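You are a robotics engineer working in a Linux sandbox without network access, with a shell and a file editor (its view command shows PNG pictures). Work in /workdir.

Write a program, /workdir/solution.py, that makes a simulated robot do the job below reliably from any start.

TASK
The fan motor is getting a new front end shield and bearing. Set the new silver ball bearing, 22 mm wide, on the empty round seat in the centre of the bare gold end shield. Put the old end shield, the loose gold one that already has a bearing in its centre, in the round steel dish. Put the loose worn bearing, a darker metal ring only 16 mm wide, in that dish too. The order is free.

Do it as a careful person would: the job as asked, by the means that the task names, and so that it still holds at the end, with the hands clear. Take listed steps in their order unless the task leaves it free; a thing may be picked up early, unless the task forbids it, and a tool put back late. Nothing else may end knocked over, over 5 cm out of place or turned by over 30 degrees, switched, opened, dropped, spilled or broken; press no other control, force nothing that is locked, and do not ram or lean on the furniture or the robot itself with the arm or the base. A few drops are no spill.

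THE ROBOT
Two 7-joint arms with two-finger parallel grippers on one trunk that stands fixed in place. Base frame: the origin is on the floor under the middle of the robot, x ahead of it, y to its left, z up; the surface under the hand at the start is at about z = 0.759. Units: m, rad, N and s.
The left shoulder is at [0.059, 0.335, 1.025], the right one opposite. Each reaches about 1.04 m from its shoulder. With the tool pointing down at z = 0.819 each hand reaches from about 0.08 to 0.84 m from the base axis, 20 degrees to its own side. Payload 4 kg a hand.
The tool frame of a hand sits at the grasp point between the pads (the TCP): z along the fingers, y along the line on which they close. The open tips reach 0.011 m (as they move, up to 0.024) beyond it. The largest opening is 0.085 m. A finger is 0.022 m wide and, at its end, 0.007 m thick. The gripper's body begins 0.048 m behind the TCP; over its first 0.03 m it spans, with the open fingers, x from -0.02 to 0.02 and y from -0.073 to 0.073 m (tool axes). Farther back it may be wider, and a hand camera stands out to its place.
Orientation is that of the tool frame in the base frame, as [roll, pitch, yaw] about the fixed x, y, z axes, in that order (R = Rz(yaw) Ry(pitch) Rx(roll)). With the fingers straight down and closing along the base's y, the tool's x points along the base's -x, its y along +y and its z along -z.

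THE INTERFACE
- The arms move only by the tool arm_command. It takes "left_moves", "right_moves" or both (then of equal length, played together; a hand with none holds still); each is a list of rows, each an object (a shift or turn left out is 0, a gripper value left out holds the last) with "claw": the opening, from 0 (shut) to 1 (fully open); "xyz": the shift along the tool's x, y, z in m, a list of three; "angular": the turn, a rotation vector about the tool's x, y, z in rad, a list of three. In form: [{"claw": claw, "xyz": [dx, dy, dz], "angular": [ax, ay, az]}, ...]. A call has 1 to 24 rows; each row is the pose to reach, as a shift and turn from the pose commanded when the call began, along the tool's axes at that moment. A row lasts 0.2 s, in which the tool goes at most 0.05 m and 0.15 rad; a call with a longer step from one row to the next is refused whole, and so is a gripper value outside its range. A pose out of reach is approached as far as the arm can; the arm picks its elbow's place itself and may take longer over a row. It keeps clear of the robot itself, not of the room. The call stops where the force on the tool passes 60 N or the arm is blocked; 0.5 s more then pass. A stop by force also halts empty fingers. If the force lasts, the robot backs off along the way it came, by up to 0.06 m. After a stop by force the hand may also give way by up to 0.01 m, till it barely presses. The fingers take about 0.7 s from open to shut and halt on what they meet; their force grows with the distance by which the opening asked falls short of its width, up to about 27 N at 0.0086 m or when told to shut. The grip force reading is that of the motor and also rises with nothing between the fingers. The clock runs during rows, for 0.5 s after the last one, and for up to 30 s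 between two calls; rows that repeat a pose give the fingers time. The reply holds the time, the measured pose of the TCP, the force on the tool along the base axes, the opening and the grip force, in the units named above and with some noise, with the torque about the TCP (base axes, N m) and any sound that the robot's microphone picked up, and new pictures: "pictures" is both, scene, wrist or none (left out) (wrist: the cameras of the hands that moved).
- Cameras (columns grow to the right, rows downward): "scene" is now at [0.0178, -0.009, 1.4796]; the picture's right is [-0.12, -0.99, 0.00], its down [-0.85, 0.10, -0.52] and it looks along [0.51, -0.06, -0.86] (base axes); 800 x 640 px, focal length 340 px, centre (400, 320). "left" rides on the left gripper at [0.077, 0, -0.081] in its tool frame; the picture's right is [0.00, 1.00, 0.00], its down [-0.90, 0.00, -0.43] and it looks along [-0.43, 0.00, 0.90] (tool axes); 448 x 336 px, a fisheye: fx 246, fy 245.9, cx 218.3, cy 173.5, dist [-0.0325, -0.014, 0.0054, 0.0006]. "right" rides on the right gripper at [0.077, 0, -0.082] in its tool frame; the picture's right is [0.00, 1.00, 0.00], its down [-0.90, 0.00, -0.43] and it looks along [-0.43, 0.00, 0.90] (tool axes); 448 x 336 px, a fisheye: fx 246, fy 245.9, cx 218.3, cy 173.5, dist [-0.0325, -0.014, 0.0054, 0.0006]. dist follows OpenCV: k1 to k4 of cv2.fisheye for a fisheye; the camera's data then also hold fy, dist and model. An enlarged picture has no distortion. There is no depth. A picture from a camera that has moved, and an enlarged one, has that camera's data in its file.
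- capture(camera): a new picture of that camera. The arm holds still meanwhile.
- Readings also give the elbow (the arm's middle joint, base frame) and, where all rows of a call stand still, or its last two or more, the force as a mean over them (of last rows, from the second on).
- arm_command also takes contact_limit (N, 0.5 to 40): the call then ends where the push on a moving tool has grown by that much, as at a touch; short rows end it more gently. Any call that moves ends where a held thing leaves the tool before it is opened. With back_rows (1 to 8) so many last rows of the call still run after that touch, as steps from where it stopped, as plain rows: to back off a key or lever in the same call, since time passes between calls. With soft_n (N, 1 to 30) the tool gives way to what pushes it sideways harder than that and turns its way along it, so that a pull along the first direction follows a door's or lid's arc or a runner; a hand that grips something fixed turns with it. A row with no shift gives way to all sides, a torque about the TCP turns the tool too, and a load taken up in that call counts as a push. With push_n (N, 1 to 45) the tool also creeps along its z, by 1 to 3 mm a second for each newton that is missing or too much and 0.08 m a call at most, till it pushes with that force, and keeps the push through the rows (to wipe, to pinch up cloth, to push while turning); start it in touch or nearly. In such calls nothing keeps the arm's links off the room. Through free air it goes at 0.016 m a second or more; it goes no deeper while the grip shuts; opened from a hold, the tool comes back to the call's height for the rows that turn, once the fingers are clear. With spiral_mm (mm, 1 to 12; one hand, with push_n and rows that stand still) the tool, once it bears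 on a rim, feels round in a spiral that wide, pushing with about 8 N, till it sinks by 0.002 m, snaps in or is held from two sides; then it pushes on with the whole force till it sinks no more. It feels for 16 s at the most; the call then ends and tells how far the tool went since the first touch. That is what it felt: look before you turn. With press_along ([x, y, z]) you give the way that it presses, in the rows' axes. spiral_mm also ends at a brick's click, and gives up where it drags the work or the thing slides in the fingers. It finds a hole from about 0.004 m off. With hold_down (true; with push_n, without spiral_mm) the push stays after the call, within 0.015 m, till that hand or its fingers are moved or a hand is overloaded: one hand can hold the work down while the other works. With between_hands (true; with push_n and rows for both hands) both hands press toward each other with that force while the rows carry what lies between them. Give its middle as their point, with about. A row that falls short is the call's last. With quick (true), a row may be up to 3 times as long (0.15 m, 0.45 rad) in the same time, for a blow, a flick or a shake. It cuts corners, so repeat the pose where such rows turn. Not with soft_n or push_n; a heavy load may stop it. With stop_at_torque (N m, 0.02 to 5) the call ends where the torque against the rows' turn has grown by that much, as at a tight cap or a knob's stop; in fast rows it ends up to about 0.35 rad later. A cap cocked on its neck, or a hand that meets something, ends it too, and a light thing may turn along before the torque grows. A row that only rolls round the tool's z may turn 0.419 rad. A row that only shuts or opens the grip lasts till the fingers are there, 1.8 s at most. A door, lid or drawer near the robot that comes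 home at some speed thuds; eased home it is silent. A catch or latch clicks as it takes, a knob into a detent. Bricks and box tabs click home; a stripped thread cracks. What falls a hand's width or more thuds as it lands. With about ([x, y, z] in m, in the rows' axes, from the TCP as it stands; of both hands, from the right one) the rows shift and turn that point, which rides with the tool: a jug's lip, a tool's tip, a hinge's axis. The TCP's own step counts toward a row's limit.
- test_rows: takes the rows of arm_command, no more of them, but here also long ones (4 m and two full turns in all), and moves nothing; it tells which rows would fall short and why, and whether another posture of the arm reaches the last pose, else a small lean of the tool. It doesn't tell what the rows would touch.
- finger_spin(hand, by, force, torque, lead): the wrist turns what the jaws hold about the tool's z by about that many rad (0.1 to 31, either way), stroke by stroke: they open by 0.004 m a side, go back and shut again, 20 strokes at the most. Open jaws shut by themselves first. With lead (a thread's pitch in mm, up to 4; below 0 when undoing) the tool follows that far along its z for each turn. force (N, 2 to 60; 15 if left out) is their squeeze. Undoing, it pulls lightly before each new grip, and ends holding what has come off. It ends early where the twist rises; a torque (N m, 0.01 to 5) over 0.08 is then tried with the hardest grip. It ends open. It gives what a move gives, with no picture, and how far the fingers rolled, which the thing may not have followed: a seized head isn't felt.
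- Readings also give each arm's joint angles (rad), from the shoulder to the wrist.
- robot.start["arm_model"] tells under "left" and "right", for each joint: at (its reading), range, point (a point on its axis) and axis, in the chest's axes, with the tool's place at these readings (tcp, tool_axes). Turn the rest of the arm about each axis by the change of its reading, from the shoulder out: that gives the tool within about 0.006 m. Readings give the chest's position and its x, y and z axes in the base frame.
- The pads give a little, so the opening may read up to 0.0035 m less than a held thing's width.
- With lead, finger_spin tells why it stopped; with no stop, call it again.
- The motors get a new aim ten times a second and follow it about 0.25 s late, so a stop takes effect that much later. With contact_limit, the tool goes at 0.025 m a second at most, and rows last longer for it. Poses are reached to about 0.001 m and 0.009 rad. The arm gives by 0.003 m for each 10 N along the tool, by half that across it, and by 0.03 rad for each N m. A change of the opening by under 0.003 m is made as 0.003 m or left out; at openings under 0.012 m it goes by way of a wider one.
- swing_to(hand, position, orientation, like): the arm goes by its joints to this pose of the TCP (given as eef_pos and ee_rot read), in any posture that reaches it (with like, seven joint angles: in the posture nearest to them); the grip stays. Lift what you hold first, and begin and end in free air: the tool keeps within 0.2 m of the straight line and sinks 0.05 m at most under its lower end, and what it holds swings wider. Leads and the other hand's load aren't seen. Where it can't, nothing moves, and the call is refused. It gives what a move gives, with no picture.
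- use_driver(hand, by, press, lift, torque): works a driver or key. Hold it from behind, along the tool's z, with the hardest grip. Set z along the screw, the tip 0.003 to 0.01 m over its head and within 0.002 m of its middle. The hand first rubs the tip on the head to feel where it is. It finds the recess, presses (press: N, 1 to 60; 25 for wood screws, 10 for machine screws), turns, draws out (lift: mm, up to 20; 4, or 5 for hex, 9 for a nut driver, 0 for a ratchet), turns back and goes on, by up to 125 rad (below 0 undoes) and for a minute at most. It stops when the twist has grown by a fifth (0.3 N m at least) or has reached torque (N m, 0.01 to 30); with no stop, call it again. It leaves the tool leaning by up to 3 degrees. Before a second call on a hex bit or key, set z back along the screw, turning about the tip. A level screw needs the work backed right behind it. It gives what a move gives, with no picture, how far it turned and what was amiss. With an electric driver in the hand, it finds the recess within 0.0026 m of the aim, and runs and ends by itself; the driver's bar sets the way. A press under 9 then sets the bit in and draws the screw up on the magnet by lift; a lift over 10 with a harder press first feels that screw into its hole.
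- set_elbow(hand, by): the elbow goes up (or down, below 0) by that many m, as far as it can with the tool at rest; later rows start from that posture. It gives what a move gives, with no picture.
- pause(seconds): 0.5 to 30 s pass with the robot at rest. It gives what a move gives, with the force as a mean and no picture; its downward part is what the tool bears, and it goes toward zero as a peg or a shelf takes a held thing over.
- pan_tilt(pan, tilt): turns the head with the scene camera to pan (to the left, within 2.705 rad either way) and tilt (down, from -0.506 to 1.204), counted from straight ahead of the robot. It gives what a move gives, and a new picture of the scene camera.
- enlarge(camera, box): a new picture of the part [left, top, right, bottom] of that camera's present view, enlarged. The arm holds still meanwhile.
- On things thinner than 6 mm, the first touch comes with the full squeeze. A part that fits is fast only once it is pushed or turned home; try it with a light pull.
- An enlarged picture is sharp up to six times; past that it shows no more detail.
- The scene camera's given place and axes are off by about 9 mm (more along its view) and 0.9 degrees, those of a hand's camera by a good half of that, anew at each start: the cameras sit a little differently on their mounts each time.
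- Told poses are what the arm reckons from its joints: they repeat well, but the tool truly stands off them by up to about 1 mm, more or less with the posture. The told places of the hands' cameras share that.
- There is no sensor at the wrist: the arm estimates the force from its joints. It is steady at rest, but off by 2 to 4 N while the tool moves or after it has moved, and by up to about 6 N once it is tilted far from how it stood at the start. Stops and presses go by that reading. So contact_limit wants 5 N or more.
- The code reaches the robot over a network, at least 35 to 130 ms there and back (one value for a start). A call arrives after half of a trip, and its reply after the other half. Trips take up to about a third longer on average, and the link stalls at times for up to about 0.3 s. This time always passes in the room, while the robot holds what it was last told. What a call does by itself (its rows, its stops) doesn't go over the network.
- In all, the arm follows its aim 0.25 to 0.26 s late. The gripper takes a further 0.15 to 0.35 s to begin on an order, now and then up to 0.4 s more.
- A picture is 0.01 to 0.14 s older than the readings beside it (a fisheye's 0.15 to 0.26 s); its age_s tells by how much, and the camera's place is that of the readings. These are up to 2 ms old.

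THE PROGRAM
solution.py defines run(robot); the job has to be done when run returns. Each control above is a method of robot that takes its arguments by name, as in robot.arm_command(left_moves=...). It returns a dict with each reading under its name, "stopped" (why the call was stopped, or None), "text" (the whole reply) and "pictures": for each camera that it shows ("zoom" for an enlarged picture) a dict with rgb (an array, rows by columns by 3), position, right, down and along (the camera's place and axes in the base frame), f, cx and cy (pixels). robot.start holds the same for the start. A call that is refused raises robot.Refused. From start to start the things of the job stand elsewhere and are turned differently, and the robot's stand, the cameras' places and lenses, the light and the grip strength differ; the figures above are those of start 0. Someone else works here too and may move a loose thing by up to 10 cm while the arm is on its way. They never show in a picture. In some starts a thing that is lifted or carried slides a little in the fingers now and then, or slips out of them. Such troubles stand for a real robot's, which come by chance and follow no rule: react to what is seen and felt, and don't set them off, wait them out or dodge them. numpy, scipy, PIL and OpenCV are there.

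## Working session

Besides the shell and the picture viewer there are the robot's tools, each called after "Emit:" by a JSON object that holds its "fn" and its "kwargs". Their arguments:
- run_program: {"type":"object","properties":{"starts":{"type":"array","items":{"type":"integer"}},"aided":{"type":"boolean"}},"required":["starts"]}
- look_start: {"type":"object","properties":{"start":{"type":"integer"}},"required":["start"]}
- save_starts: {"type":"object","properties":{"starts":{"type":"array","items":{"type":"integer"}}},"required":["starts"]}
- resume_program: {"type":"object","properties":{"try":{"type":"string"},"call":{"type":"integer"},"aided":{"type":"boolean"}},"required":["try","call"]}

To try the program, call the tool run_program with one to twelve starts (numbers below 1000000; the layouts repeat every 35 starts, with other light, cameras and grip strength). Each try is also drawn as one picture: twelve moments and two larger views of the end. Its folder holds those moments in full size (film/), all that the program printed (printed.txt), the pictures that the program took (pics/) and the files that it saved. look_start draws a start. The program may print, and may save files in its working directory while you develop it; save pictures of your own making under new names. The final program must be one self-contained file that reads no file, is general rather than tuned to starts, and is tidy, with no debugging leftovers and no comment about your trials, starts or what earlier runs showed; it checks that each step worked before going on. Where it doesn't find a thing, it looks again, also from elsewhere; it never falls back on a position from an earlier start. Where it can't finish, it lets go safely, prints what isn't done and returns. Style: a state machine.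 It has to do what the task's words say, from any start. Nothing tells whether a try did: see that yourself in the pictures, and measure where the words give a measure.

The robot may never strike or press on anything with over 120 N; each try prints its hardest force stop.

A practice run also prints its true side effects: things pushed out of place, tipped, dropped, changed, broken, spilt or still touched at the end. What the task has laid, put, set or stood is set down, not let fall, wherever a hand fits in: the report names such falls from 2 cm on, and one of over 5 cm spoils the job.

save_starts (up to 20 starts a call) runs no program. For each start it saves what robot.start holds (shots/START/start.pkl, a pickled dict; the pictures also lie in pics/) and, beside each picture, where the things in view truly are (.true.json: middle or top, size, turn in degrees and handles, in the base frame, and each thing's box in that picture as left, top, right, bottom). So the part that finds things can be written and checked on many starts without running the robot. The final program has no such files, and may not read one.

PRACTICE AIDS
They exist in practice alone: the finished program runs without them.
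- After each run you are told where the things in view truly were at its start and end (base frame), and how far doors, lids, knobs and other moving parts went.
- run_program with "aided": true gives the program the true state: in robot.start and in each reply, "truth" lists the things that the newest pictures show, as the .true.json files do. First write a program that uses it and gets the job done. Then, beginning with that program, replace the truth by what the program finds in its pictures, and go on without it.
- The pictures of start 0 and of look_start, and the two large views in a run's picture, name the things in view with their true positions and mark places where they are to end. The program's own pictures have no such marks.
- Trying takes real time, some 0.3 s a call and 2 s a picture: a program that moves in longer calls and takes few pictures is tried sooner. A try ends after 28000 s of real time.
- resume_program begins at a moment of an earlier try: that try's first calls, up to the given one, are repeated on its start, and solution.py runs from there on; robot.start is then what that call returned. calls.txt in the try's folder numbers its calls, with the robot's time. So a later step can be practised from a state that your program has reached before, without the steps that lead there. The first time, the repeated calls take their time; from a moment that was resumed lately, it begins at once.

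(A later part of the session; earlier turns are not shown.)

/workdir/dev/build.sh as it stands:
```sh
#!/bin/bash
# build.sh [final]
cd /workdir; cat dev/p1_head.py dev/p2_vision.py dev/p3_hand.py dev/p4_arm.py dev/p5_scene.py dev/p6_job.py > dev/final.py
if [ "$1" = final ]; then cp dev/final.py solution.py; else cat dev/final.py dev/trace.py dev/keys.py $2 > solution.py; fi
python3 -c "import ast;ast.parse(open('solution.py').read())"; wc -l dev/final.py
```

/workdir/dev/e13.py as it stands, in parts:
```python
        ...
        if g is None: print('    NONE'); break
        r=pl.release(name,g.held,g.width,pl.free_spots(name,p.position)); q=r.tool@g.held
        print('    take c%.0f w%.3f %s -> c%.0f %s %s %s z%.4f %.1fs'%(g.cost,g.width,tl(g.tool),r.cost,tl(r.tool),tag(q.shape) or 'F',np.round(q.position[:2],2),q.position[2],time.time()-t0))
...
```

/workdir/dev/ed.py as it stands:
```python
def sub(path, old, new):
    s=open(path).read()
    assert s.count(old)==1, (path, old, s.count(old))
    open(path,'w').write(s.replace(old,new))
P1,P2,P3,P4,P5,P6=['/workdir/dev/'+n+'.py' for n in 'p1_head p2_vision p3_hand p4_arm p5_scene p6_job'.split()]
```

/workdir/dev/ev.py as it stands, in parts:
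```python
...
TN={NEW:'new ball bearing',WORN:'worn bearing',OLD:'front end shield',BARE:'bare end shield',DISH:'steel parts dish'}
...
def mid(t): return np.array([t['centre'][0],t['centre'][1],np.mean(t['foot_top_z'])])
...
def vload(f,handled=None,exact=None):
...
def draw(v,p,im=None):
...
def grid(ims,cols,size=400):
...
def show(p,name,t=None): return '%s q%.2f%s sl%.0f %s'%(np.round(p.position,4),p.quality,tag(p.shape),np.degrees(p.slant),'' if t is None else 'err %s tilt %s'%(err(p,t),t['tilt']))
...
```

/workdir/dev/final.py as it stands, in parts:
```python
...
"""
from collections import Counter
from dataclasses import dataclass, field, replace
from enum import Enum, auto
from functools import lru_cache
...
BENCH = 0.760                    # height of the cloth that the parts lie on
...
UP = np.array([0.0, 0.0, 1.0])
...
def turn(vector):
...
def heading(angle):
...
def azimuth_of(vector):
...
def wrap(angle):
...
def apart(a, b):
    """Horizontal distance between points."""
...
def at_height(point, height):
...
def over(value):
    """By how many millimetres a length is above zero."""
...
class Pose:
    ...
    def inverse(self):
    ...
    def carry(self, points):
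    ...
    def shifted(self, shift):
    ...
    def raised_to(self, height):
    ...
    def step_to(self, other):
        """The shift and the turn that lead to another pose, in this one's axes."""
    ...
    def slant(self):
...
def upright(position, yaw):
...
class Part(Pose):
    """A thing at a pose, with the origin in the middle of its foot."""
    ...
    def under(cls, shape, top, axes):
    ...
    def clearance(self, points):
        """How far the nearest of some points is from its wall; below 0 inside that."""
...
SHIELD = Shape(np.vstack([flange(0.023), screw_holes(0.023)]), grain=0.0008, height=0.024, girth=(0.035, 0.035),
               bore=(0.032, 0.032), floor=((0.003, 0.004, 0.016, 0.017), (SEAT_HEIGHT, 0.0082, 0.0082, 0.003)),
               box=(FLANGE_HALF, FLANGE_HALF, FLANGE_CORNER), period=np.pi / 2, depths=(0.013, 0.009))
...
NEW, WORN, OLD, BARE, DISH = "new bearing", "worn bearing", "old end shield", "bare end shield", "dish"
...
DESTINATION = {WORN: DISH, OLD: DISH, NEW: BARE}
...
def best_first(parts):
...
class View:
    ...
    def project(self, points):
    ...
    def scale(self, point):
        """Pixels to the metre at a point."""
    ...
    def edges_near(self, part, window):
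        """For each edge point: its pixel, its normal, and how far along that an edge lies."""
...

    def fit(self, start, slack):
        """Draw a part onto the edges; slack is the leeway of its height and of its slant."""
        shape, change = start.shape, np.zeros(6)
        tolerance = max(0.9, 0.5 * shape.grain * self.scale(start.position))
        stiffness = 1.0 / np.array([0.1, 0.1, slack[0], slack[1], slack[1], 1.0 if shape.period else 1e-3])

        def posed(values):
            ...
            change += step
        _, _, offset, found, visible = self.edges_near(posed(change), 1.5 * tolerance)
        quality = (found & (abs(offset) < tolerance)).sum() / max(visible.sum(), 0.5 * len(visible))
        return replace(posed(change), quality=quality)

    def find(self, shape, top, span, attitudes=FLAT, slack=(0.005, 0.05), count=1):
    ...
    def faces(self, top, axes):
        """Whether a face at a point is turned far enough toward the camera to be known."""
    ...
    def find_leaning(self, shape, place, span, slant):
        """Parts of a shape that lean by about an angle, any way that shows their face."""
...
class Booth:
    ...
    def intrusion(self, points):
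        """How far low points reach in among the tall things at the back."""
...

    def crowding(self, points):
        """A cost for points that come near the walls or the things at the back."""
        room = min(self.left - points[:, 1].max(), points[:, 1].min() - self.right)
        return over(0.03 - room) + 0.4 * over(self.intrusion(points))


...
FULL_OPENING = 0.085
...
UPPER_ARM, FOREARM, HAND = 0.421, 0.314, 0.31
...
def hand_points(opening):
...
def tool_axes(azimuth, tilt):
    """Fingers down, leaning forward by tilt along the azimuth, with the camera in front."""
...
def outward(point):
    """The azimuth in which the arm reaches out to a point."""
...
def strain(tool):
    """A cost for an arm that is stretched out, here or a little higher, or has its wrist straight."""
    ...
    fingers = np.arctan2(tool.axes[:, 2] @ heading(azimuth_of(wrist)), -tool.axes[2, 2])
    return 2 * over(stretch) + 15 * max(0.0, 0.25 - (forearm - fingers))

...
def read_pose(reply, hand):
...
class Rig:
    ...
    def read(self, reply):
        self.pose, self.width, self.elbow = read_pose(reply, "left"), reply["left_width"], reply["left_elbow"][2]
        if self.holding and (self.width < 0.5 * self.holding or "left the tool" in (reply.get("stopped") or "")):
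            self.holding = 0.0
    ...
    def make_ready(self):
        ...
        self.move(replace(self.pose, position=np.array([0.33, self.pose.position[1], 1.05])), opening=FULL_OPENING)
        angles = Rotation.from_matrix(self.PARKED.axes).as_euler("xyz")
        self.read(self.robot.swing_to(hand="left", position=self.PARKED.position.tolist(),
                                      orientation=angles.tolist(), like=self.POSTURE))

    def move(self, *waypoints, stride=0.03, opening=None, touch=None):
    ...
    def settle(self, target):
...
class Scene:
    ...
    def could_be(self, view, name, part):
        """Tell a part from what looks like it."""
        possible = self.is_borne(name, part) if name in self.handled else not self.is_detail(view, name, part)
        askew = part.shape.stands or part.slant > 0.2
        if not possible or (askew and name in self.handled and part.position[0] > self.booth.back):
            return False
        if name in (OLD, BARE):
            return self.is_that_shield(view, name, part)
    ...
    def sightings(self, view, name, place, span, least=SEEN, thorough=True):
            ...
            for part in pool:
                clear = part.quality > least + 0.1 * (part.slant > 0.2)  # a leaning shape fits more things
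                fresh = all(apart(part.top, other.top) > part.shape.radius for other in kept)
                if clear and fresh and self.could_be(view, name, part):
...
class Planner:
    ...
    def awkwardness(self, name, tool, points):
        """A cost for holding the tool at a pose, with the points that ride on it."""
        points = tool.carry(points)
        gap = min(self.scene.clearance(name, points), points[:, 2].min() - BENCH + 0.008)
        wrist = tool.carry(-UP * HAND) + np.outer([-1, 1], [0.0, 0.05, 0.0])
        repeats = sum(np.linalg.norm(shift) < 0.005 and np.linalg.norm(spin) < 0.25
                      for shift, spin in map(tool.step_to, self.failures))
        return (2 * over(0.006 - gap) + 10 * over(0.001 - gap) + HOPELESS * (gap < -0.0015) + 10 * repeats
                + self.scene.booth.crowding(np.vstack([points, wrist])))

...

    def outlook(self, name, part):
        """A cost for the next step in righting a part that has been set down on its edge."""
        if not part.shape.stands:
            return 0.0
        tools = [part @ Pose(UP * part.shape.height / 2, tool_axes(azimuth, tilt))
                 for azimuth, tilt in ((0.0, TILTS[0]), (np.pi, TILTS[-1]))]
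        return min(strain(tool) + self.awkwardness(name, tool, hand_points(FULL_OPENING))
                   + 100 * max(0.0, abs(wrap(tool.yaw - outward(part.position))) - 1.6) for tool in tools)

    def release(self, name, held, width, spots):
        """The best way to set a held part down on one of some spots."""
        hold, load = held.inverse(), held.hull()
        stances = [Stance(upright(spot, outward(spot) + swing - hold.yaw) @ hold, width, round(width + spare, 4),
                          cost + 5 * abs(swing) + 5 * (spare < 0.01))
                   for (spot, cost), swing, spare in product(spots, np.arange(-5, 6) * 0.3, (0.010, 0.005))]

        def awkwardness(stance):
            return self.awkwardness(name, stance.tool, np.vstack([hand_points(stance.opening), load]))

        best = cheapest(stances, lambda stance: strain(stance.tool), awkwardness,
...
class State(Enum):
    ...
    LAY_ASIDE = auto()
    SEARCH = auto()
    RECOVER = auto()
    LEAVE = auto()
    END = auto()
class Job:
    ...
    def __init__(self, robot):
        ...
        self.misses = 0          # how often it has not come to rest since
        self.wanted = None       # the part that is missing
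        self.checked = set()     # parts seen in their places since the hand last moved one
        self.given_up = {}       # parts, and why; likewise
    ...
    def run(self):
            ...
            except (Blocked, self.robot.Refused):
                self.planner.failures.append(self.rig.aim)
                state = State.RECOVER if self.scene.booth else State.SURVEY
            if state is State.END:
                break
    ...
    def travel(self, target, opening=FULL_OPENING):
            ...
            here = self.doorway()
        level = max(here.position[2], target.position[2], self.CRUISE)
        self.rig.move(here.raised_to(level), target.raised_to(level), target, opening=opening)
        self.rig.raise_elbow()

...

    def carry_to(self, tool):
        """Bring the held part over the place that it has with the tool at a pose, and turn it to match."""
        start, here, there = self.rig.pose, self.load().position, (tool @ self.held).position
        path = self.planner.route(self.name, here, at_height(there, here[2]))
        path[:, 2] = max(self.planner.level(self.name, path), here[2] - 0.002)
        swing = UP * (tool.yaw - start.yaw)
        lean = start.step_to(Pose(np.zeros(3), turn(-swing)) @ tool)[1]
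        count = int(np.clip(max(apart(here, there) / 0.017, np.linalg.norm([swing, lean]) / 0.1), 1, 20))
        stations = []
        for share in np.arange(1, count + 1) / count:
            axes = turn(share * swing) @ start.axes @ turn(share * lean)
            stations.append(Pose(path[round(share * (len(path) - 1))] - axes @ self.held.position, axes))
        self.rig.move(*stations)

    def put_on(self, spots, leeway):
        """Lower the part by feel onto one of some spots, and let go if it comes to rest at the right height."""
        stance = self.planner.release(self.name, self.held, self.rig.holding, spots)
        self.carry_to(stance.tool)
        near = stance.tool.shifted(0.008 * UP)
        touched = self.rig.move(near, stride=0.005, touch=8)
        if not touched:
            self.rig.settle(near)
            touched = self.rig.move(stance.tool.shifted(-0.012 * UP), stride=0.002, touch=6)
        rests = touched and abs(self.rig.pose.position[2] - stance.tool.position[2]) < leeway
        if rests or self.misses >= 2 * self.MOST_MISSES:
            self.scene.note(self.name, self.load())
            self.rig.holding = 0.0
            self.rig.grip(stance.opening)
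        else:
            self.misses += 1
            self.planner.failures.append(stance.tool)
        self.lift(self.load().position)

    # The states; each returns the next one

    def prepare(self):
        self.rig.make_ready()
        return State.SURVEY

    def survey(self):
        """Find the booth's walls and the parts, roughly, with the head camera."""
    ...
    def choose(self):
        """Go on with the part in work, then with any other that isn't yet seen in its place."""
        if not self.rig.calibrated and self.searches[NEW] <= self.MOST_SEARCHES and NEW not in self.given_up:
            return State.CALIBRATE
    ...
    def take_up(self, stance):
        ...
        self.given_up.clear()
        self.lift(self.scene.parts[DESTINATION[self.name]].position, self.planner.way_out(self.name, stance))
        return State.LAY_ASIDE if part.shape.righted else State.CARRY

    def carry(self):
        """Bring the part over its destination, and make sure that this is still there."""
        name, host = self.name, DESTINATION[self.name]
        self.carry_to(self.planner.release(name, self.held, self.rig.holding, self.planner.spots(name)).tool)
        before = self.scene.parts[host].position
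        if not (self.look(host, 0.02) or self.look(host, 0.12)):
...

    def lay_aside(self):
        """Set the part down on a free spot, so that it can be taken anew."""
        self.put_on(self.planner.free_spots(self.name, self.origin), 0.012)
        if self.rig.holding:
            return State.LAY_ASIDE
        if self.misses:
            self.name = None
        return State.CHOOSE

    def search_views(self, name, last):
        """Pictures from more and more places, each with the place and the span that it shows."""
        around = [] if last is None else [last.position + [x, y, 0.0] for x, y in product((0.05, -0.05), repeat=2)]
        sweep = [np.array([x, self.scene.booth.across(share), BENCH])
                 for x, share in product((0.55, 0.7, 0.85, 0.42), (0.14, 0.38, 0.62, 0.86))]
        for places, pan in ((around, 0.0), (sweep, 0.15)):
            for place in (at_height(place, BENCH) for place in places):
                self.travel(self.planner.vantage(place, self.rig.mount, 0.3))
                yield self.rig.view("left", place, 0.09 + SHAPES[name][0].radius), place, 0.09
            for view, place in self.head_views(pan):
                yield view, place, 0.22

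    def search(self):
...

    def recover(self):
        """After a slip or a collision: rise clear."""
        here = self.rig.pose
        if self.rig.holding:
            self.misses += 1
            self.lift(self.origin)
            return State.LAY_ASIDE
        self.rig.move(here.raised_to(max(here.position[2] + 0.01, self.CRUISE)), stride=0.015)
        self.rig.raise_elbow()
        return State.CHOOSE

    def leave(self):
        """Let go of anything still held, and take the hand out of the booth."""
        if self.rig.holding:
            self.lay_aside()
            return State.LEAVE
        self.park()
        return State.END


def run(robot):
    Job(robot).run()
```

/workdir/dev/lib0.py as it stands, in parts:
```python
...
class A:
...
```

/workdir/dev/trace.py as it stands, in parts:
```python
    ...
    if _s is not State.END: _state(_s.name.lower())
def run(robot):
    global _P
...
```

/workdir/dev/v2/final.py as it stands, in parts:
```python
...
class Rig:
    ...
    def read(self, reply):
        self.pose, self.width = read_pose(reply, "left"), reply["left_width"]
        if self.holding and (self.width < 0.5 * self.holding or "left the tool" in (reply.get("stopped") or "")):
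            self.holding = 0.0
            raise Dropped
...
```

View /workdir/pics/m.png

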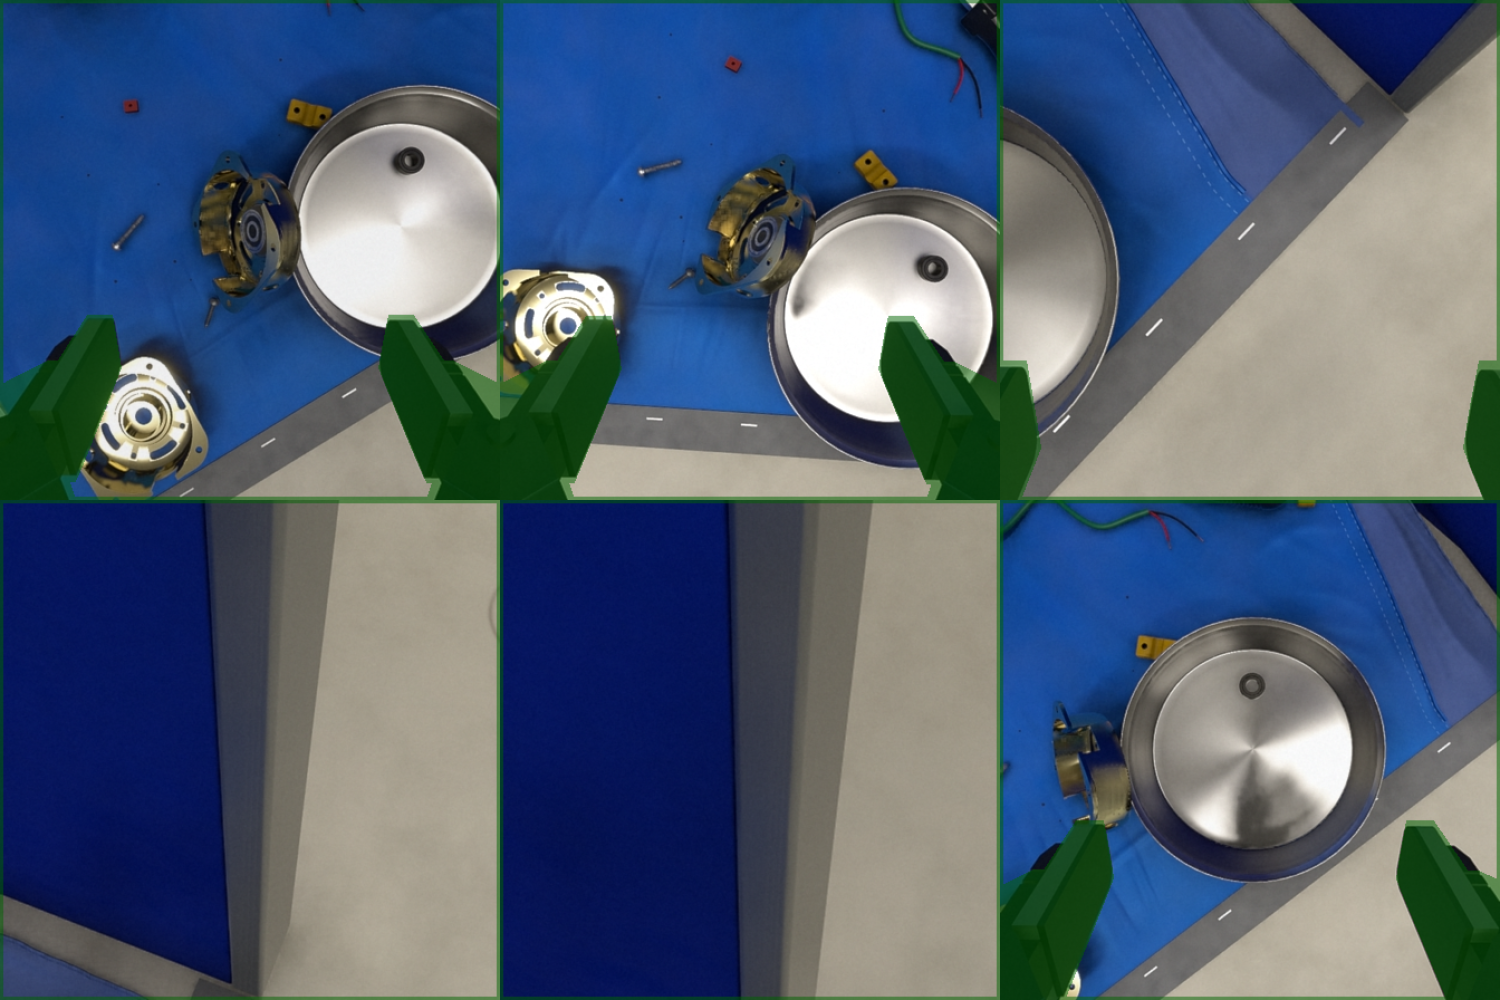

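```bash
cd /workdir && sed -n 52,112p runs/015_start11/log.txt | cut -c1-170 | sed 's/stopped in row/STOP/; s/(left hand): the force.*//'; python3 - <<'E'
exec(open('/workdir/dev/ev.py').read())
ims=[]
for k in (76,79,99):
    v,sc,d=vload('runs/015_start12/v%03d.pkl'%k); t=d['truth'][TN[OLD]]
    for rise in (0.0,0.008):
        r=best_first(v.find_leaning(SHIELD,at_height(d['point'],BENCH+rise),0.07,1.0))
        print(k,rise,[show(p,OLD,t) for p in r])
    c=mid(t); way=heading(azimuth_of(c-np.array([0.715,-0.17,0])))
    best=max((v.fit(Part.under(SHIELD,c+ax[:,2]*0.012,ax),(0.003,0.05)) for da in np.arange(-0.3,0.31,0.1) for a in np.arange(0,1.57,0.08) for ax in [turn(1.0*np.cross(UP,turn(UP*da)@way))@turn(UP*a)]),key=lambda p:p.quality)
    print('   best',show(best,OLD,t), v.faces(best.top,best.axes))
    im=draw(v,best); cc=v.project(c).astype(int); h=int(v.scale(c)*0.06); ims.append(im[max(0,cc[1]-h):cc[1]+h,max(0,cc[0]-h):cc[0]+h])
grid(ims,3,500)
E
```

```text
   see dish [ 0.6278 -0.2406  0.76  ] q0.78 sl0 err [ 0.8 -0.6  0. ] tilt 0
== SET_DOWN worn bearing t97 #37
   view v039 left [ 0.654 -0.268  0.822] 0.02
   hold [-10.7   0.2  29.6] q0.80 slant 1.2 err [ 0.3 -0.1 -2.2] tilt 1
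   release plan worn bearing cost 0.0 open 0.026 [ 0.6485 -0.2613  0.8043] tilt 36 az -45
   #40 t99.5 arm 1  [ 0.6483 -0.2614  0.8457] rot [-0.62 -0.8 ] w 0.0156 f [-1. -1. -1.] q6 0.59 el [0.37 0.12 1.21] 
   #41 t100.2 arm 7 8 [ 0.6484 -0.2614  0.8439] rot [-0.62 -0.8 ] w 0.0 f [-1. -1. -0.] q6 0.60 el [0.37 0.12 1.21] STOP 1 (left hand): the held thing left the 
   !! Dropped ()
== RECOVER worn bearing t100 #41
   #42 t101.0 arm 1  [ 0.6484 -0.2607  0.8534] rot [-0.62 -0.8 ] w 0.0 f [-0. -2. -2.] q6 0.62 el [0.37 0.12 1.21] 
== CHOOSE worn bearing t101 #42
== INSPECT worn bearing t101 #42
   #43 t103.0 arm 7  [ 0.6024 -0.2168  0.9247] rot [-0.45 -0.8 ] w 0.0851 f [-0. -1. -0.] q6 0.93 el [0.35 0.15 1.26] 
   view v045 left [ 0.628 -0.241  0.802] 0.114
   see dish [ 0.6274 -0.2402  0.76  ] q0.98 sl0 err [ 0.4 -0.2 -0. ] tilt 0
   view v047 left [ 0.654 -0.268  0.766] 0.033
   see worn bearing [ 0.6616 -0.28    0.774 ] q0.98 sl0 err [-0.4  0.  -0. ] tilt 0
== GRASP worn bearing t106 #47
   grasp plan worn bearing w 0.016 cost 32.8 open 0.030 [ 0.6504 -0.2686  0.7969] tilt 57 az -46
   #48 t112.4 arm 10  [ 0.6406 -0.2598  0.8497] rot [-1.  -0.8] w 0.03 f [-2. -2. -0.] q6 -0.33 el [0.26 0.03 1.24] 
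   #49 t114.8 arm 9 8 [ 0.6409 -0.258   0.8078] rot [-1.   -0.79] w 0.03 f [-1. -1.  1.] q6 -0.40 el [0.27 0.01 1.21] 
   view v051 left [ 0.662 -0.28   0.78 ] 0.02
   see worn bearing [ 0.6621 -0.2799  0.774 ] q0.93 sl0 err [0.1 0.1 0. ] tilt 0
   #52 t118.4 arm 7 8 [ 0.651  -0.2691  0.7971] rot [-1.  -0.8] w 0.03 f [ 0. -1.  0.] q6 -0.38 el [0.27 0.01 1.19] 
   #53 t120.3 arm 3  [ 0.651  -0.2691  0.7972] rot [-1.  -0.8] w 0.0156 f [ 1. -1.  0.] q6 -0.38 el [0.27 0.   1.19] 
   #54 t122.3 arm 7  [ 0.6064 -0.2237  0.8382] rot [-1.  -0.8] w 0.0156 f [ 0. -2. -0.] q6 -0.50 el [0.23 0.02 1.25] 
== CARRY worn bearing t122 #54
   release plan worn bearing cost 7.2 open 0.026 [ 0.6295 -0.2544  0.7969] tilt 57 az -98
   #55 t126.6 arm 18  [ 0.6295 -0.2539  0.8371] rot [-1.01 -1.71] w 0.0156 f [2. 1. 3.] q6 -1.18 el [0.4  0.11 1.13] 
   view v057 left [ 0.627 -0.24   0.802] 0.094
   see dish [ 0.6283 -0.2414  0.76  ] q0.74 sl0 err [ 1.3 -1.4  0. ] tilt 0
== SET_DOWN worn bearing t128 #57
   view v059 left [ 0.627 -0.27   0.821] 0.02
   hold [-10.9  -0.5  27.1] q0.89 slant 1.9 err [ 0.3 -1.  -1.2] tilt 1
   release plan worn bearing cost 7.6 open 0.026 [ 0.6537 -0.2433  0.7972] tilt 59 az 8
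   #60 t134.8 arm 24  [ 0.6421 -0.2425  0.8387] rot [-1.02 -0.48] w 0.0152 f [-1. -2.  0.] q6 -0.20 el [ 0.19 -0.03  1.2 ] 
   #61 t137.8 arm 12  [ 0.6539 -0.2432  0.8385] rot [-1.04  0.13] w 0.0152 f [-1. -3. -1.] q6 0.76 el [ 0.15 -0.08  1.06] 
   #62 t139.8 arm 7 8 [ 0.6539 -0.2439  0.805 ] rot [-1.03  0.15] w 0.0152 f [-2. -3. -1.] q6 0.73 el [ 0.15 -0.08  1.04] 
   #63 t141.3 arm 10 6 [ 0.6542 -0.244   0.8043] rot [-1.02  0.15] w 0.0152 f [-1. -2. -0.] q6 0.72 el [ 0.15 -0.08  1.05] STOP 4 
   #64 t142.5 arm 3  [ 0.6533 -0.2433  0.8376] rot [-1.03  0.15] w 0.0152 f [-2. -3. -3.] q6 0.74 el [ 0.14 -0.08  1.07] 
== CARRY worn bearing t142 #64
   release plan worn bearing cost 8.1 open 0.026 [ 0.6425 -0.2636  0.7972] tilt 59 az -81
   #65 t148.1 arm 24  [ 0.6413 -0.2568  0.8384] rot [-1.03 -1.1 ] w 0.0 f [0. 0. 2.] q6 -0.55 el [0.35 0.1  1.23] STOP 24 (left hand): the held thing left the t
   !! Dropped ()
== RECOVER worn bearing t148 #65
   #66 t148.9 arm 1  [ 0.6411 -0.2564  0.8477] rot [-1.03 -1.1 ] w 0.0 f [1. 0. 1.] q6 -0.54 el [0.35 0.11 1.23] 
== CHOOSE worn bearing t149 #66
== INSPECT worn bearing t149 #66
   #67 t152.1 arm 11  [ 0.6036 -0.2173  0.9253] rot [-0.45 -0.79] w 0.0847 f [ 1.  0. -1.] q6 -1.06 el [0.22 0.01 1.24] 
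   view v069 left [ 0.628 -0.241  0.802] 0.114
   see dish [ 0.6279 -0.2406  0.76  ] q0.96 sl0 err [ 0.9 -0.6  0. ] tilt 0
   view v071 left [ 0.648 -0.273  0.766] 0.033
   see worn bearing [ 0.6513 -0.2768  0.774 ] q1.00 sl0 err [ 0.3 -0.8  0. ] tilt 0
== CHOOSE worn bearing t154 #71
== INSPECT old end shield t154 #71
   #72 t156.1 arm 3  [ 0.6024 -0.2167  0.924 ] rot [-0.45 -0.79] w 0.0847 f [ 1. -0. -1.] q6 -1.07 el [0.22 0.   1.24] 
   view v074 left [ 0.628 -0.241  0.802] 0.114
   see dish [ 0.6279 -0.2408  0.76  ] q0.96 sl0 err [ 0.9 -0.8  0. ] tilt 0
   #75 t160.8 arm 14  [0.6946 0.0698 0.8877] rot [-0.6  -0.39] w 0.0847 f [-0. -2. -1.] q6 -0.62 el [0.26 0.09 1.3 ] 
   view v077 left [0.742 0.051 0.784] 0.085
   see old end shield [0.74  0.051 0.76 ] q0.99 sl0 err [ 0. -0.  0.] tilt 0
76 0.0 ['[ 0.7733 -0.0672  0.7909] q0.35 sl62 err [ 5.5 12.6  2.1] tilt 57', '[ 0.7379 -0.1523  0.7922] q0.33 sl59 err [-11.8 -64.4   3.9] tilt 57']
76 0.008 ['[ 0.7379 -0.1506  0.8011] q0.28 sl55 err [-12.3 -64.2  13.5] tilt 57', '[ 0.7145 -0.1437  0.802 ] q0.25 sl61 err [-48.1 -46.5  13.3] tilt 57']
   best [ 0.7562 -0.0952  0.7859] q0.69 sl56 err [ 0.2  1.  -1.9] tilt 57 True
79 0.0 ['[ 0.7365 -0.0668  0.7812] q0.34 sl51 err [-16.3  26.1  -5.8] tilt 57', '[ 0.7108 -0.1489  0.791 ] q0.33 sl55 err [-54.  -53.3   3.4] tilt 57']
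79 0.008 ['[ 0.7115 -0.1484  0.7973] q0.32 sl57 err [-53.4 -52.6   9.4] tilt 57', '[ 0.7293 -0.1487  0.8003] q0.24 sl66 err [-21.2 -56.2  10.6] tilt 57']
   best [ 0.7564 -0.0952  0.7859] q0.70 sl56 err [ 0.3  1.  -1.9] tilt 57 True
99 0.0 ['[ 0.7291 -0.1556  0.7804] q0.39 sl55 err [-23.8 -61.8  -7.2] tilt 57', '[ 0.7005 -0.1574  0.7893] q0.27 sl53 err [-68.8 -68.    2. ] tilt 57']
99 0.008 ['[ 0.7523 -0.1433  0.7919] q0.34 sl56 err [-17.5 -57.5   4.1] tilt 57', '[ 0.6983 -0.1642  0.7808] q0.30 sl47 err [-70.1 -74.7  -5.5] tilt 57']
   best [ 0.7556 -0.0959  0.7887] q0.54 sl58 err [-0.6  0.5  0.7] tilt 57 False
```

View /workdir/pics/m.png

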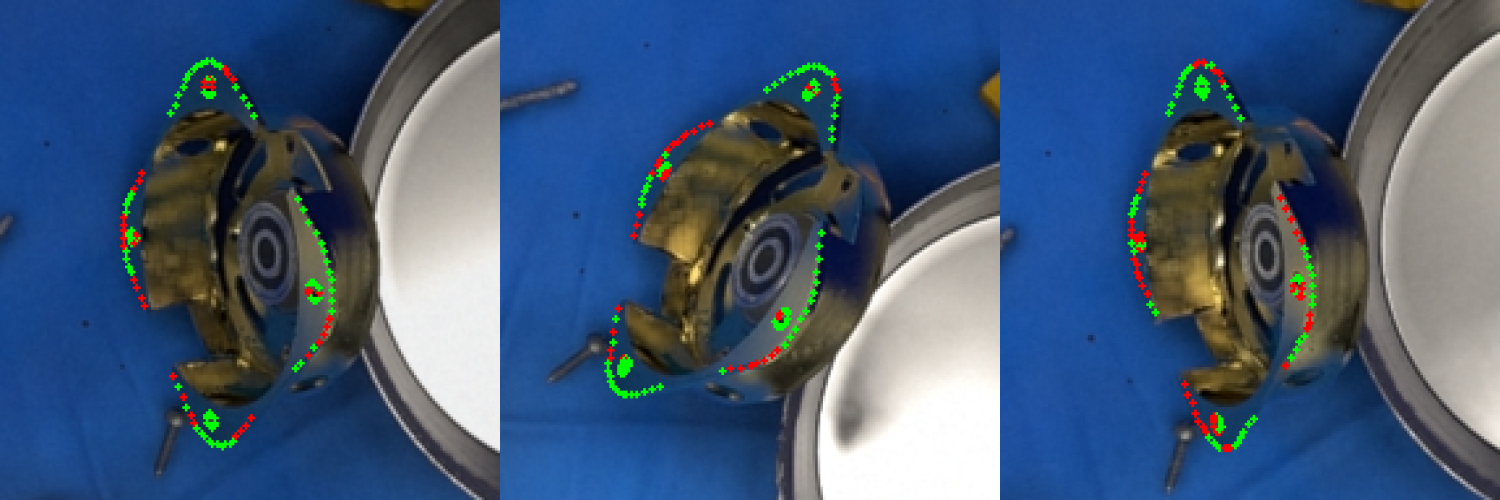

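```bash
cd /workdir && python3 - <<'E'
exec(open('dev/ed.py').read())
sub(P1,'from collections import Counter\n','from collections import Counter\nfrom contextlib import suppress\n')
sub(P2,'''    def fit(self, start, slack):
        """Draw a part onto the edges; slack is the leeway of its height and of its slant."""
        shape, change = start.shape, np.zeros(6)
        tolerance = max(0.9, 0.5 * shape.grain * self.scale(start.position))
''','''    def tolerance(self, part):
        return max(0.9, 0.5 * part.shape.grain * self.scale(part.position))

    def quality(self, part):
        """The share of a part's edges that show.  One that stands on its edge needs both of its flanks."""
        _, _, offset, found, visible = self.edges_near(part, 1.5 * self.tolerance(part))
        shown, edges = found & (abs(offset) < self.tolerance(part)), part.shape.edges
        share = shown.sum() / max(visible.sum(), 0.5 * len(visible))
        flanks = [(edges[:, 1, 0] > 0.9) & (side * edges[:, 0, 1] > 0) for side in (-1, 1) if part.shape.stands]
        return min([share, *(0.3 + shown[flank].mean() for flank in flanks)])

    def fit(self, start, slack):
        """Draw a part onto the edges; slack is the leeway of its height and of its slant."""
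        shape, change, tolerance = start.shape, np.zeros(6), self.tolerance(start)
''')
sub(P2,'''        _, _, offset, found, visible = self.edges_near(posed(change), 1.5 * tolerance)
        quality = (found & (abs(offset) < tolerance)).sum() / max(visible.sum(), 0.5 * len(visible))
        return replace(posed(change), quality=quality)
''','''        return replace(posed(change), quality=self.quality(posed(change)))
''')
sub(P2,'''    def crowding(self, points):
        """A cost for points that come near the walls or the things at the back."""
        room = min(self.left - points[:, 1].max(), points[:, 1].min() - self.right)
        return over(0.03 - room) + 0.4 * over(self.intrusion(points))
''','''    def room(self, points):
        """How far some points are from the walls."""
        return min(self.left - points[..., 1].max(), points[..., 1].min() - self.right)
''')
sub(P3,'''    return 2 * over(stretch) + 15 * max(0.0, 0.25 - (forearm - fingers))''','''    return 2 * over(stretch) + 15 * max(0.0, 0.25 + fingers - forearm) + 60 * max(0.0, fingers - forearm)''')
sub(P5,'''        points = tool.carry(points)
        gap = min(self.scene.clearance(name, points), points[:, 2].min() - BENCH + 0.008)
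        wrist = tool.carry(-UP * HAND) + np.outer([-1, 1], [0.0, 0.05, 0.0])
''','''        points, wrist = tool.carry(points), tool.carry(-UP * HAND) + np.outer([-1, 1], [0.0, 0.05, 0.0])
        room = min(self.scene.booth.room(points), self.scene.booth.room(wrist)) - 0.02
        gap = min(self.scene.clearance(name, points), points[:, 2].min() - BENCH + 0.008, room)
''')
sub(P5,'''                + self.scene.booth.crowding(np.vstack([points, wrist])))''','''                + 0.4 * over(self.scene.booth.intrusion(points)))''')
sub(P5,'''        possible = self.is_borne(name, part) if name in self.handled else not self.is_detail(view, name, part)
        askew = part.shape.stands or part.slant > 0.2
        if not possible or (askew and name in self.handled and part.position[0] > self.booth.back):
            return False
''','''        if name in self.handled:
            doubtful = (part.shape.stands or part.slant > 0.2) and part.position[0] > self.booth.back
            possible = not doubtful and self.is_borne(name, part)
        else:
            possible = not self.is_detail(view, name, part)
        if not possible or self.booth.room(part.position) < 0.0:
            return False
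''')
sub(P5,'''                clear = part.quality > least + 0.1 * (part.slant > 0.2)  # a leaning shape fits more things
''','''                vague = part.slant > 0.2 and name != OLD  # a leaning ring fits many things
                clear = part.quality > least + 0.1 * vague
''')
s=open(P5).read()
a=s.index('    def outlook('); b=s.index('        def awkwardness(stance):')
s=s[:a]+'''    def outlook(self, name, part):
        """A cost for the next step in righting a part."""
        if not part.shape.righted:
            return 0.0
        spins = (0.0,) if part.shape.stands else np.arange(4) * np.pi / 2
        tools = [part @ Pose(UP * part.shape.height / 2, tool_axes(spin + azimuth, tilt))
                 for spin in spins for azimuth, tilt in ((0.0, TILTS[0]), (np.pi, TILTS[-1]))]
        return min(strain(tool) + self.awkwardness(name, tool, hand_points(FULL_OPENING))
                   for tool in tools if abs(wrap(tool.yaw - outward(part.position))) < 1.75)

    def release(self, name, tool, held, width, spots):
        """The best way to set a part, now held with the tool at a pose, down on one of some spots."""
        hold, load, stances = held.inverse(), held.hull(), []
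        for (spot, cost), swing, spare in product(spots, np.arange(-5, 6) * 0.3, (0.010, 0.005)):
            azimuth = outward(spot) + swing
            cost += 5 * abs(swing) + 3 * abs(azimuth - tool.yaw) + 5 * (spare < 0.01)
            stances.append(Stance(upright(spot, azimuth - hold.yaw) @ hold, width, round(width + spare, 4), cost))

'''+s[b:]
open(P5,'w').write(s)

sub(P4,'''        self.pose, self.width, self.elbow = read_pose(reply, "left"), reply["left_width"], reply["left_elbow"][2]
''','''        self.pose, self.width = read_pose(reply, "left"), reply["left_width"]
        self.elbow, self.bend = reply["left_elbow"][2], reply["left_joint angles"][5]
''')
sub(P4,'''        angles = Rotation.from_matrix(self.PARKED.axes).as_euler("xyz")
        self.read(self.robot.swing_to(hand="left", position=self.PARKED.position.tolist(),
                                      orientation=angles.tolist(), like=self.POSTURE))
''','''        self.swing(self.PARKED)

    def swing(self, pose):
        """Go to a pose in front of the booth, with the arm in its working posture."""
        angles = Rotation.from_matrix(pose.axes).as_euler("xyz")
        self.read(self.robot.swing_to(hand="left", position=pose.position.tolist(),
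                                      orientation=angles.tolist(), like=self.POSTURE))
''')
sub(P6,'''    SEARCH = auto()
    RECOVER = auto()
''','''    LET_GO = auto()
    SEARCH = auto()
    RECOVER = auto()
    UNTWIST = auto()
''')
sub(P6,'''        level = max(here.position[2], target.position[2], self.CRUISE)
        self.rig.move(here.raised_to(level), target.raised_to(level), target, opening=opening)
''','''        level = np.clip(max(here.position[2], target.position[2]), self.CRUISE, self.doorway().position[2])
        corners = [pose.raised_to(max(pose.position[2], level)) for pose in (here, target)]
        self.rig.move(*corners, target, opening=opening)
''')
s=open(P6).read()
a=s.index('    def carry_to('); b=s.index('    # The states; each')
s=s[:a]+'''    def carry_to(self, tool):
        """Bring the held part over the place that it has with the tool at a pose, and turn it to match."""
        start, here, there = self.rig.pose, self.load().position, (tool @ self.held).position
        path, hull = self.planner.route(self.name, here, at_height(there, here[2])), self.held.hull()
        level = max(self.planner.level(self.name, path), start.carry(hull)[:, 2].min() - 0.002)
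        swing = UP * (tool.yaw - start.yaw)
        lean = start.step_to(Pose(np.zeros(3), turn(-swing)) @ tool)[1]
        count = int(np.clip(max(apart(here, there) / 0.017, np.linalg.norm([swing, lean]) / 0.09), 1, 20))
        stations = []
        for share in np.arange(1, count + 1) / count:
            axes = turn(share * swing) @ start.axes @ turn(share * lean)
            position = path[round(share * (len(path) - 1))] - axes @ self.held.position
            stations.append(Pose(at_height(position, level - (hull @ axes[2]).min()), axes))
        self.rig.move(*stations)

    def release_on(self, spots):
        return self.planner.release(self.name, self.rig.pose, self.held, self.rig.holding, spots)

    def open_fingers(self, opening):
        self.scene.note(self.name, self.load())
        self.rig.holding = 0.0
        self.rig.grip(opening)

    def put_on(self, spots, leeway):
        """Lower the part by feel onto one of some spots, and let go if it comes to rest at the right height."""
        stance = self.release_on(spots)
        self.carry_to(stance.tool)
        near = stance.tool.shifted(0.008 * UP)
        touched = self.rig.move(near, stride=0.005, touch=8)
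        if not touched:
            self.rig.settle(near)
            touched = self.rig.move(stance.tool.shifted(-0.012 * UP), stride=0.002, touch=6)
        if touched and abs(self.rig.pose.position[2] - stance.tool.position[2]) < leeway:
            self.open_fingers(stance.opening)
        else:
            self.misses += 1
            self.planner.failures.append(stance.tool)
        self.lift(self.load().position)

'''+s[b:]
a=s.index('    def lay_aside('); b=s.index('    def search_views(')
s=s[:a]+'''    def lay_aside(self):
        """Set the part down on a free spot, so that it can be taken anew."""
        if self.misses >= 2 * self.MOST_MISSES:
            return State.LET_GO
        self.put_on(self.planner.free_spots(self.name, self.origin), 0.012)
        if self.rig.holding:
            return State.LAY_ASIDE
        if self.misses:
            self.name = None
        return State.CHOOSE

    def let_go(self):
        """Lower the part by feel right where it is, and open the fingers."""
        height = self.load().hull()[:, 2].min() - BENCH
        with suppress(Blocked):
            self.rig.move(self.rig.pose.shifted(-(height + 0.01) * UP), stride=0.004, touch=6)
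        self.open_fingers(self.rig.holding + 0.01)
        self.name = None
        return State.RECOVER

'''+s[b:]
a=s.index('    def recover('); b=s.index('def run(robot)')
s=s[:a]+'''    def recover(self):
        """After a slip or a collision: rise clear."""
        here = self.rig.pose
        with suppress(Blocked):
            if self.rig.holding:
                self.misses += 1
                self.lift(self.load().position)
            else:
                self.rig.move(here.raised_to(max(here.position[2] + 0.01, self.CRUISE)), stride=0.015)
        return State.LAY_ASIDE if self.rig.holding else State.CHOOSE

    def untwist(self):
        """Take the empty hand out of the booth, and put the arm back in its working posture."""
        self.stuck = False
        with suppress(Blocked):
            self.travel(self.doorway())
        self.rig.swing(self.doorway())
        return State.CHOOSE

    def leave(self):
        """Let go of anything still held, and take the hand out of the booth."""
        if self.rig.holding:
            return self.let_go()
        self.park()
        return State.END


'''+s[b:]
open(P6,'w').write(s)
sub(P6,'''        self.carry_to(self.planner.release(name, self.held, self.rig.holding, self.planner.spots(name)).tool)
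        before = self.scene.parts[host].position''','''        self.carry_to(self.release_on(self.planner.spots(self.name)).tool)
        before = self.scene.parts[host].position''')
sub(P6,'''        name, host = self.name, DESTINATION[self.name]
        self.carry_to''','''        host = DESTINATION[self.name]
        self.carry_to''')
sub(P6,'''        self.wanted = None       # the part that is missing
''','''        self.stuck = False       # whether a move has failed since the arm was put in its working posture
        self.wanted = None       # the part that is missing
''')
sub(P6,'''                self.planner.failures.append(self.rig.aim)
''','''                self.planner.failures.append(self.rig.aim)
                self.stuck = state is not State.UNTWIST
''')
sub(P6,'''        if not self.rig.calibrated and''','''        if self.stuck:
            return State.UNTWIST
        if not self.rig.calibrated and''')
sub(P6,'''        self.lift(self.scene.parts[DESTINATION[self.name]].position, self.planner.way_out(self.name, stance))
        return State.LAY_ASIDE if part.shape.righted else State.CARRY
''','''        toward = part if part.shape.righted else self.scene.parts[DESTINATION[self.name]]
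        self.lift(toward.position, self.planner.way_out(self.name, stance))
        return State.LAY_ASIDE if part.shape.righted else State.CARRY
''')
E
sed -i 's/r=pl.release(name,g.held/r=pl.release(name,g.tool,g.held/' dev/e13.py; dev/build.sh dev; python3 dev/e13.py | tail -n +10 > /tmp/a.txt & python3 dev/e11.py | cut -c1-260; wait; cat /tmp/a.txt
```

```text
1391 dev/final.py
014_start13 69 old end shield span 0.034 9s: [ 0.6248 -0.1521  0.774 ] q0.68E sl0 err [ 0.8  0.9 -0. ] tilt 87 yaw -131 [155. 135. 111.]
014_start13 72 old end shield span 0.055 12s: [ 0.625  -0.1515  0.774 ] q0.78E sl0 err [ 1.   1.5 -0. ] tilt 87 yaw -131 [130. 115. 101.]
014_start13 75 old end shield span 0.055 11s: [ 0.6248 -0.1512  0.774 ] q0.75E sl0 err [ 0.8  1.8 -0. ] tilt 87 yaw -131 [141. 125. 100.]
014_start13 81 old end shield span 0.066 14s: [ 0.6241 -0.1513  0.774 ] q0.67E sl0 err [ 0.1  1.7 -0. ] tilt 87 yaw -131 [131. 118.  88.]
014_start13 84 old end shield span 0.090 15s: [ 0.5414 -0.0482  0.76  ] q0.41E sl0 err [-82.6 104.8 -14. ] tilt 87 yaw 0 [120. 114. 113.]
014_start13 87 old end shield span 0.066 9s: [ 0.6236 -0.1519  0.774 ] q0.77E sl0 err [-0.4  1.1 -0. ] tilt 87 yaw -130 [131. 115. 107.]
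014_start12 45 worn bearing span 0.047 1s: [0.8158 0.0915 0.76  ] q0.83E sl0 err [-0.2 -0.5 -0. ] tilt 90 yaw 42 [36. 33. 29.]
014_start12 48 worn bearing span 0.047 2s: [0.816  0.0914 0.76  ] q0.51E sl0 err [ 0.  -0.6 -0. ] tilt 90 yaw 42 [39. 37. 33.]
014_start12 51 worn bearing span 0.060 2s: [0.8159 0.092  0.76  ] q0.83E sl0 err [-0.1 -0.   0. ] tilt 90 yaw 41 [43. 41. 37.]
014_start12 57 worn bearing span 0.090 3s: [0.815 0.092 0.76 ] q0.92E sl0 err [-1.  0. -0.] tilt 90 yaw 43 [37. 35. 30.] || [0.6637 0.0509 0.76  ] q0.53E sl0 err [-152.3  -41.1    0. ] tilt 90 yaw 57 [234. 224. 176.] || [0.711  0.1278 0.76  ] q0.48E sl0 err [-
014_start12 108 worn bearing span 0.049 2s: NOT SEEN tilt 90
new bearing B [0.66 0.2  0.76]
    take c14 w0.022 tilt 61 az 53 -> c15 tilt -29 az 46 E [0.48 0.16] z0.7600 2.5s
    take c15 w0.022 tilt 64 az 46 -> c5 tilt -26 az -23 F [0.48 0.16] z0.7633 0.3s
new bearing B [0.8  0.2  0.76]
    take c21 w0.022 tilt 61 az 44 -> c18 tilt -29 az 46 E [0.48 0.16] z0.7600 3.4s
    take c15 w0.022 tilt 64 az 46 -> c5 tilt -26 az -23 F [0.48 0.16] z0.7633 0.4s
new bearing B [ 0.65 -0.23  0.77]
    take c32 w0.022 tilt 61 az -98 -> c16 tilt -29 az -114 E [ 0.48 -0.09] z0.7600 2.4s
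    take c15 w0.022 tilt 64 az -114 -> c7 tilt -26 az -43 F [ 0.46 -0.04] z0.7633 0.3s
old end shield B [0.66 0.2  0.76]
    take c9 w0.070 tilt -25 az -73 -> c19 tilt 65 az -110 E [ 0.46 -0.01] z0.7600 0.3s
    take c12 w0.070 tilt -25 az -110 -> c8 tilt 65 az -110 F [ 0.46 -0.01] z0.7600 0.2s
old end shield B [0.8  0.2  0.76]
    take c49 w0.070 tilt 61 az 19 -> c20 tilt -29 az 45 E [0.46 0.16] z0.7600 0.4s
    take c13 w0.070 tilt 61 az 45 -> c6 tilt -29 az -24 F [0.46 0.16] z0.7600 0.2s
old end shield B [ 0.65 -0.23  0.77]
    take c52 w0.070 tilt 23 az -42 -> c9 tilt 23 az -51 B [ 0.46 -0.16] z0.7600 0.4s
    take c12 w0.070 tilt -25 az 39 -> c10 tilt 65 az 19 E [ 0.46 -0.14] z0.7600 0.3s
    take c12 w0.070 tilt -25 az 19 -> c9 tilt 65 az 19 F [ 0.46 -0.14] z0.7600 0.3s
new bearing E [0.66 0.2  0.76]
    take c53 w0.022 tilt 13 az 17 -> c10 tilt 13 az 21 E [0.62 0.2 ] z0.7600 0.6s
    take c13 w0.022 tilt -25 az 21 -> c9 tilt 65 az 56 F [0.64 0.2 ] z0.7615 0.4s
new bearing E [0.8  0.2  0.76]
    take c65 w0.007 tilt 44 az 19 -> c26 tilt 44 az -87 E [0.48 0.03] z0.7600 1.8s
    take c12 w0.022 tilt -25 az 3 -> c8 tilt 65 az 33 F [0.48 0.03] z0.7615 0.4s
new bearing E [ 0.65 -0.23  0.77]
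    take c55 w0.007 tilt 23 az -42 -> c9 tilt 23 az -50 E [ 0.48 -0.16] z0.7600 0.4s
    take c17 w0.022 tilt -25 az -140 -> c7 tilt 65 az -118 F [ 0.48 -0.16] z0.7615 0.3s
worn bearing E [0.66 0.2  0.76]
    take c53 w0.016 tilt 13 az 17 -> c15 tilt 13 az 21 E [0.62 0.2 ] z0.7600 1.3s
    take c16 w0.016 tilt -25 az 21 -> c17 tilt 65 az 56 F [0.64 0.2 ] z0.7665 0.6s
worn bearing E [0.8  0.2  0.76]
    take c65 w0.006 tilt 44 az 19 -> c22 tilt 44 az 38 E [0.62 0.2 ] z0.7600 1.6s
    take c16 w0.016 tilt -25 az -52 -> c21 tilt 65 az 56 F [0.64 0.2 ] z0.7665 0.6s
worn bearing E [ 0.65 -0.23  0.77]
    take c55 w0.006 tilt 23 az -42 -> c15 tilt 23 az -50 E [ 0.48 -0.16] z0.7600 0.7s
    take c21 w0.016 tilt -25 az -140 -> c16 tilt 65 az -118 F [ 0.48 -0.16] z0.7665 0.5s
old end shield E [0.66 0.2  0.76]
    take c53 w0.070 tilt 13 az 17 -> c10 tilt 13 az -18 E [0.46 0.2 ] z0.7600 0.2s
    take c6 w0.070 tilt -25 az -18 -> c12 tilt 65 az 51 F [0.46 0.2 ] z0.7600 0.3s
old end shield E [0.8  0.2  0.76]
    take c66 w0.024 tilt 40 az 19 -> c24 tilt 40 az -86 E [0.46 0.06] z0.7600 0.7s
    take c9 w0.070 tilt -25 az 4 -> c10 tilt 65 az 34 F [0.46 0.06] z0.7600 0.2s
old end shield E [ 0.65 -0.23  0.77]
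    take c54 w0.024 tilt 23 az -42 -> c9 tilt 23 az -51 E [ 0.46 -0.16] z0.7600 0.2s
    take c14 w0.070 tilt -25 az -141 -> c10 tilt 65 az -120 F [ 0.46 -0.16] z0.7600 0.3s
```

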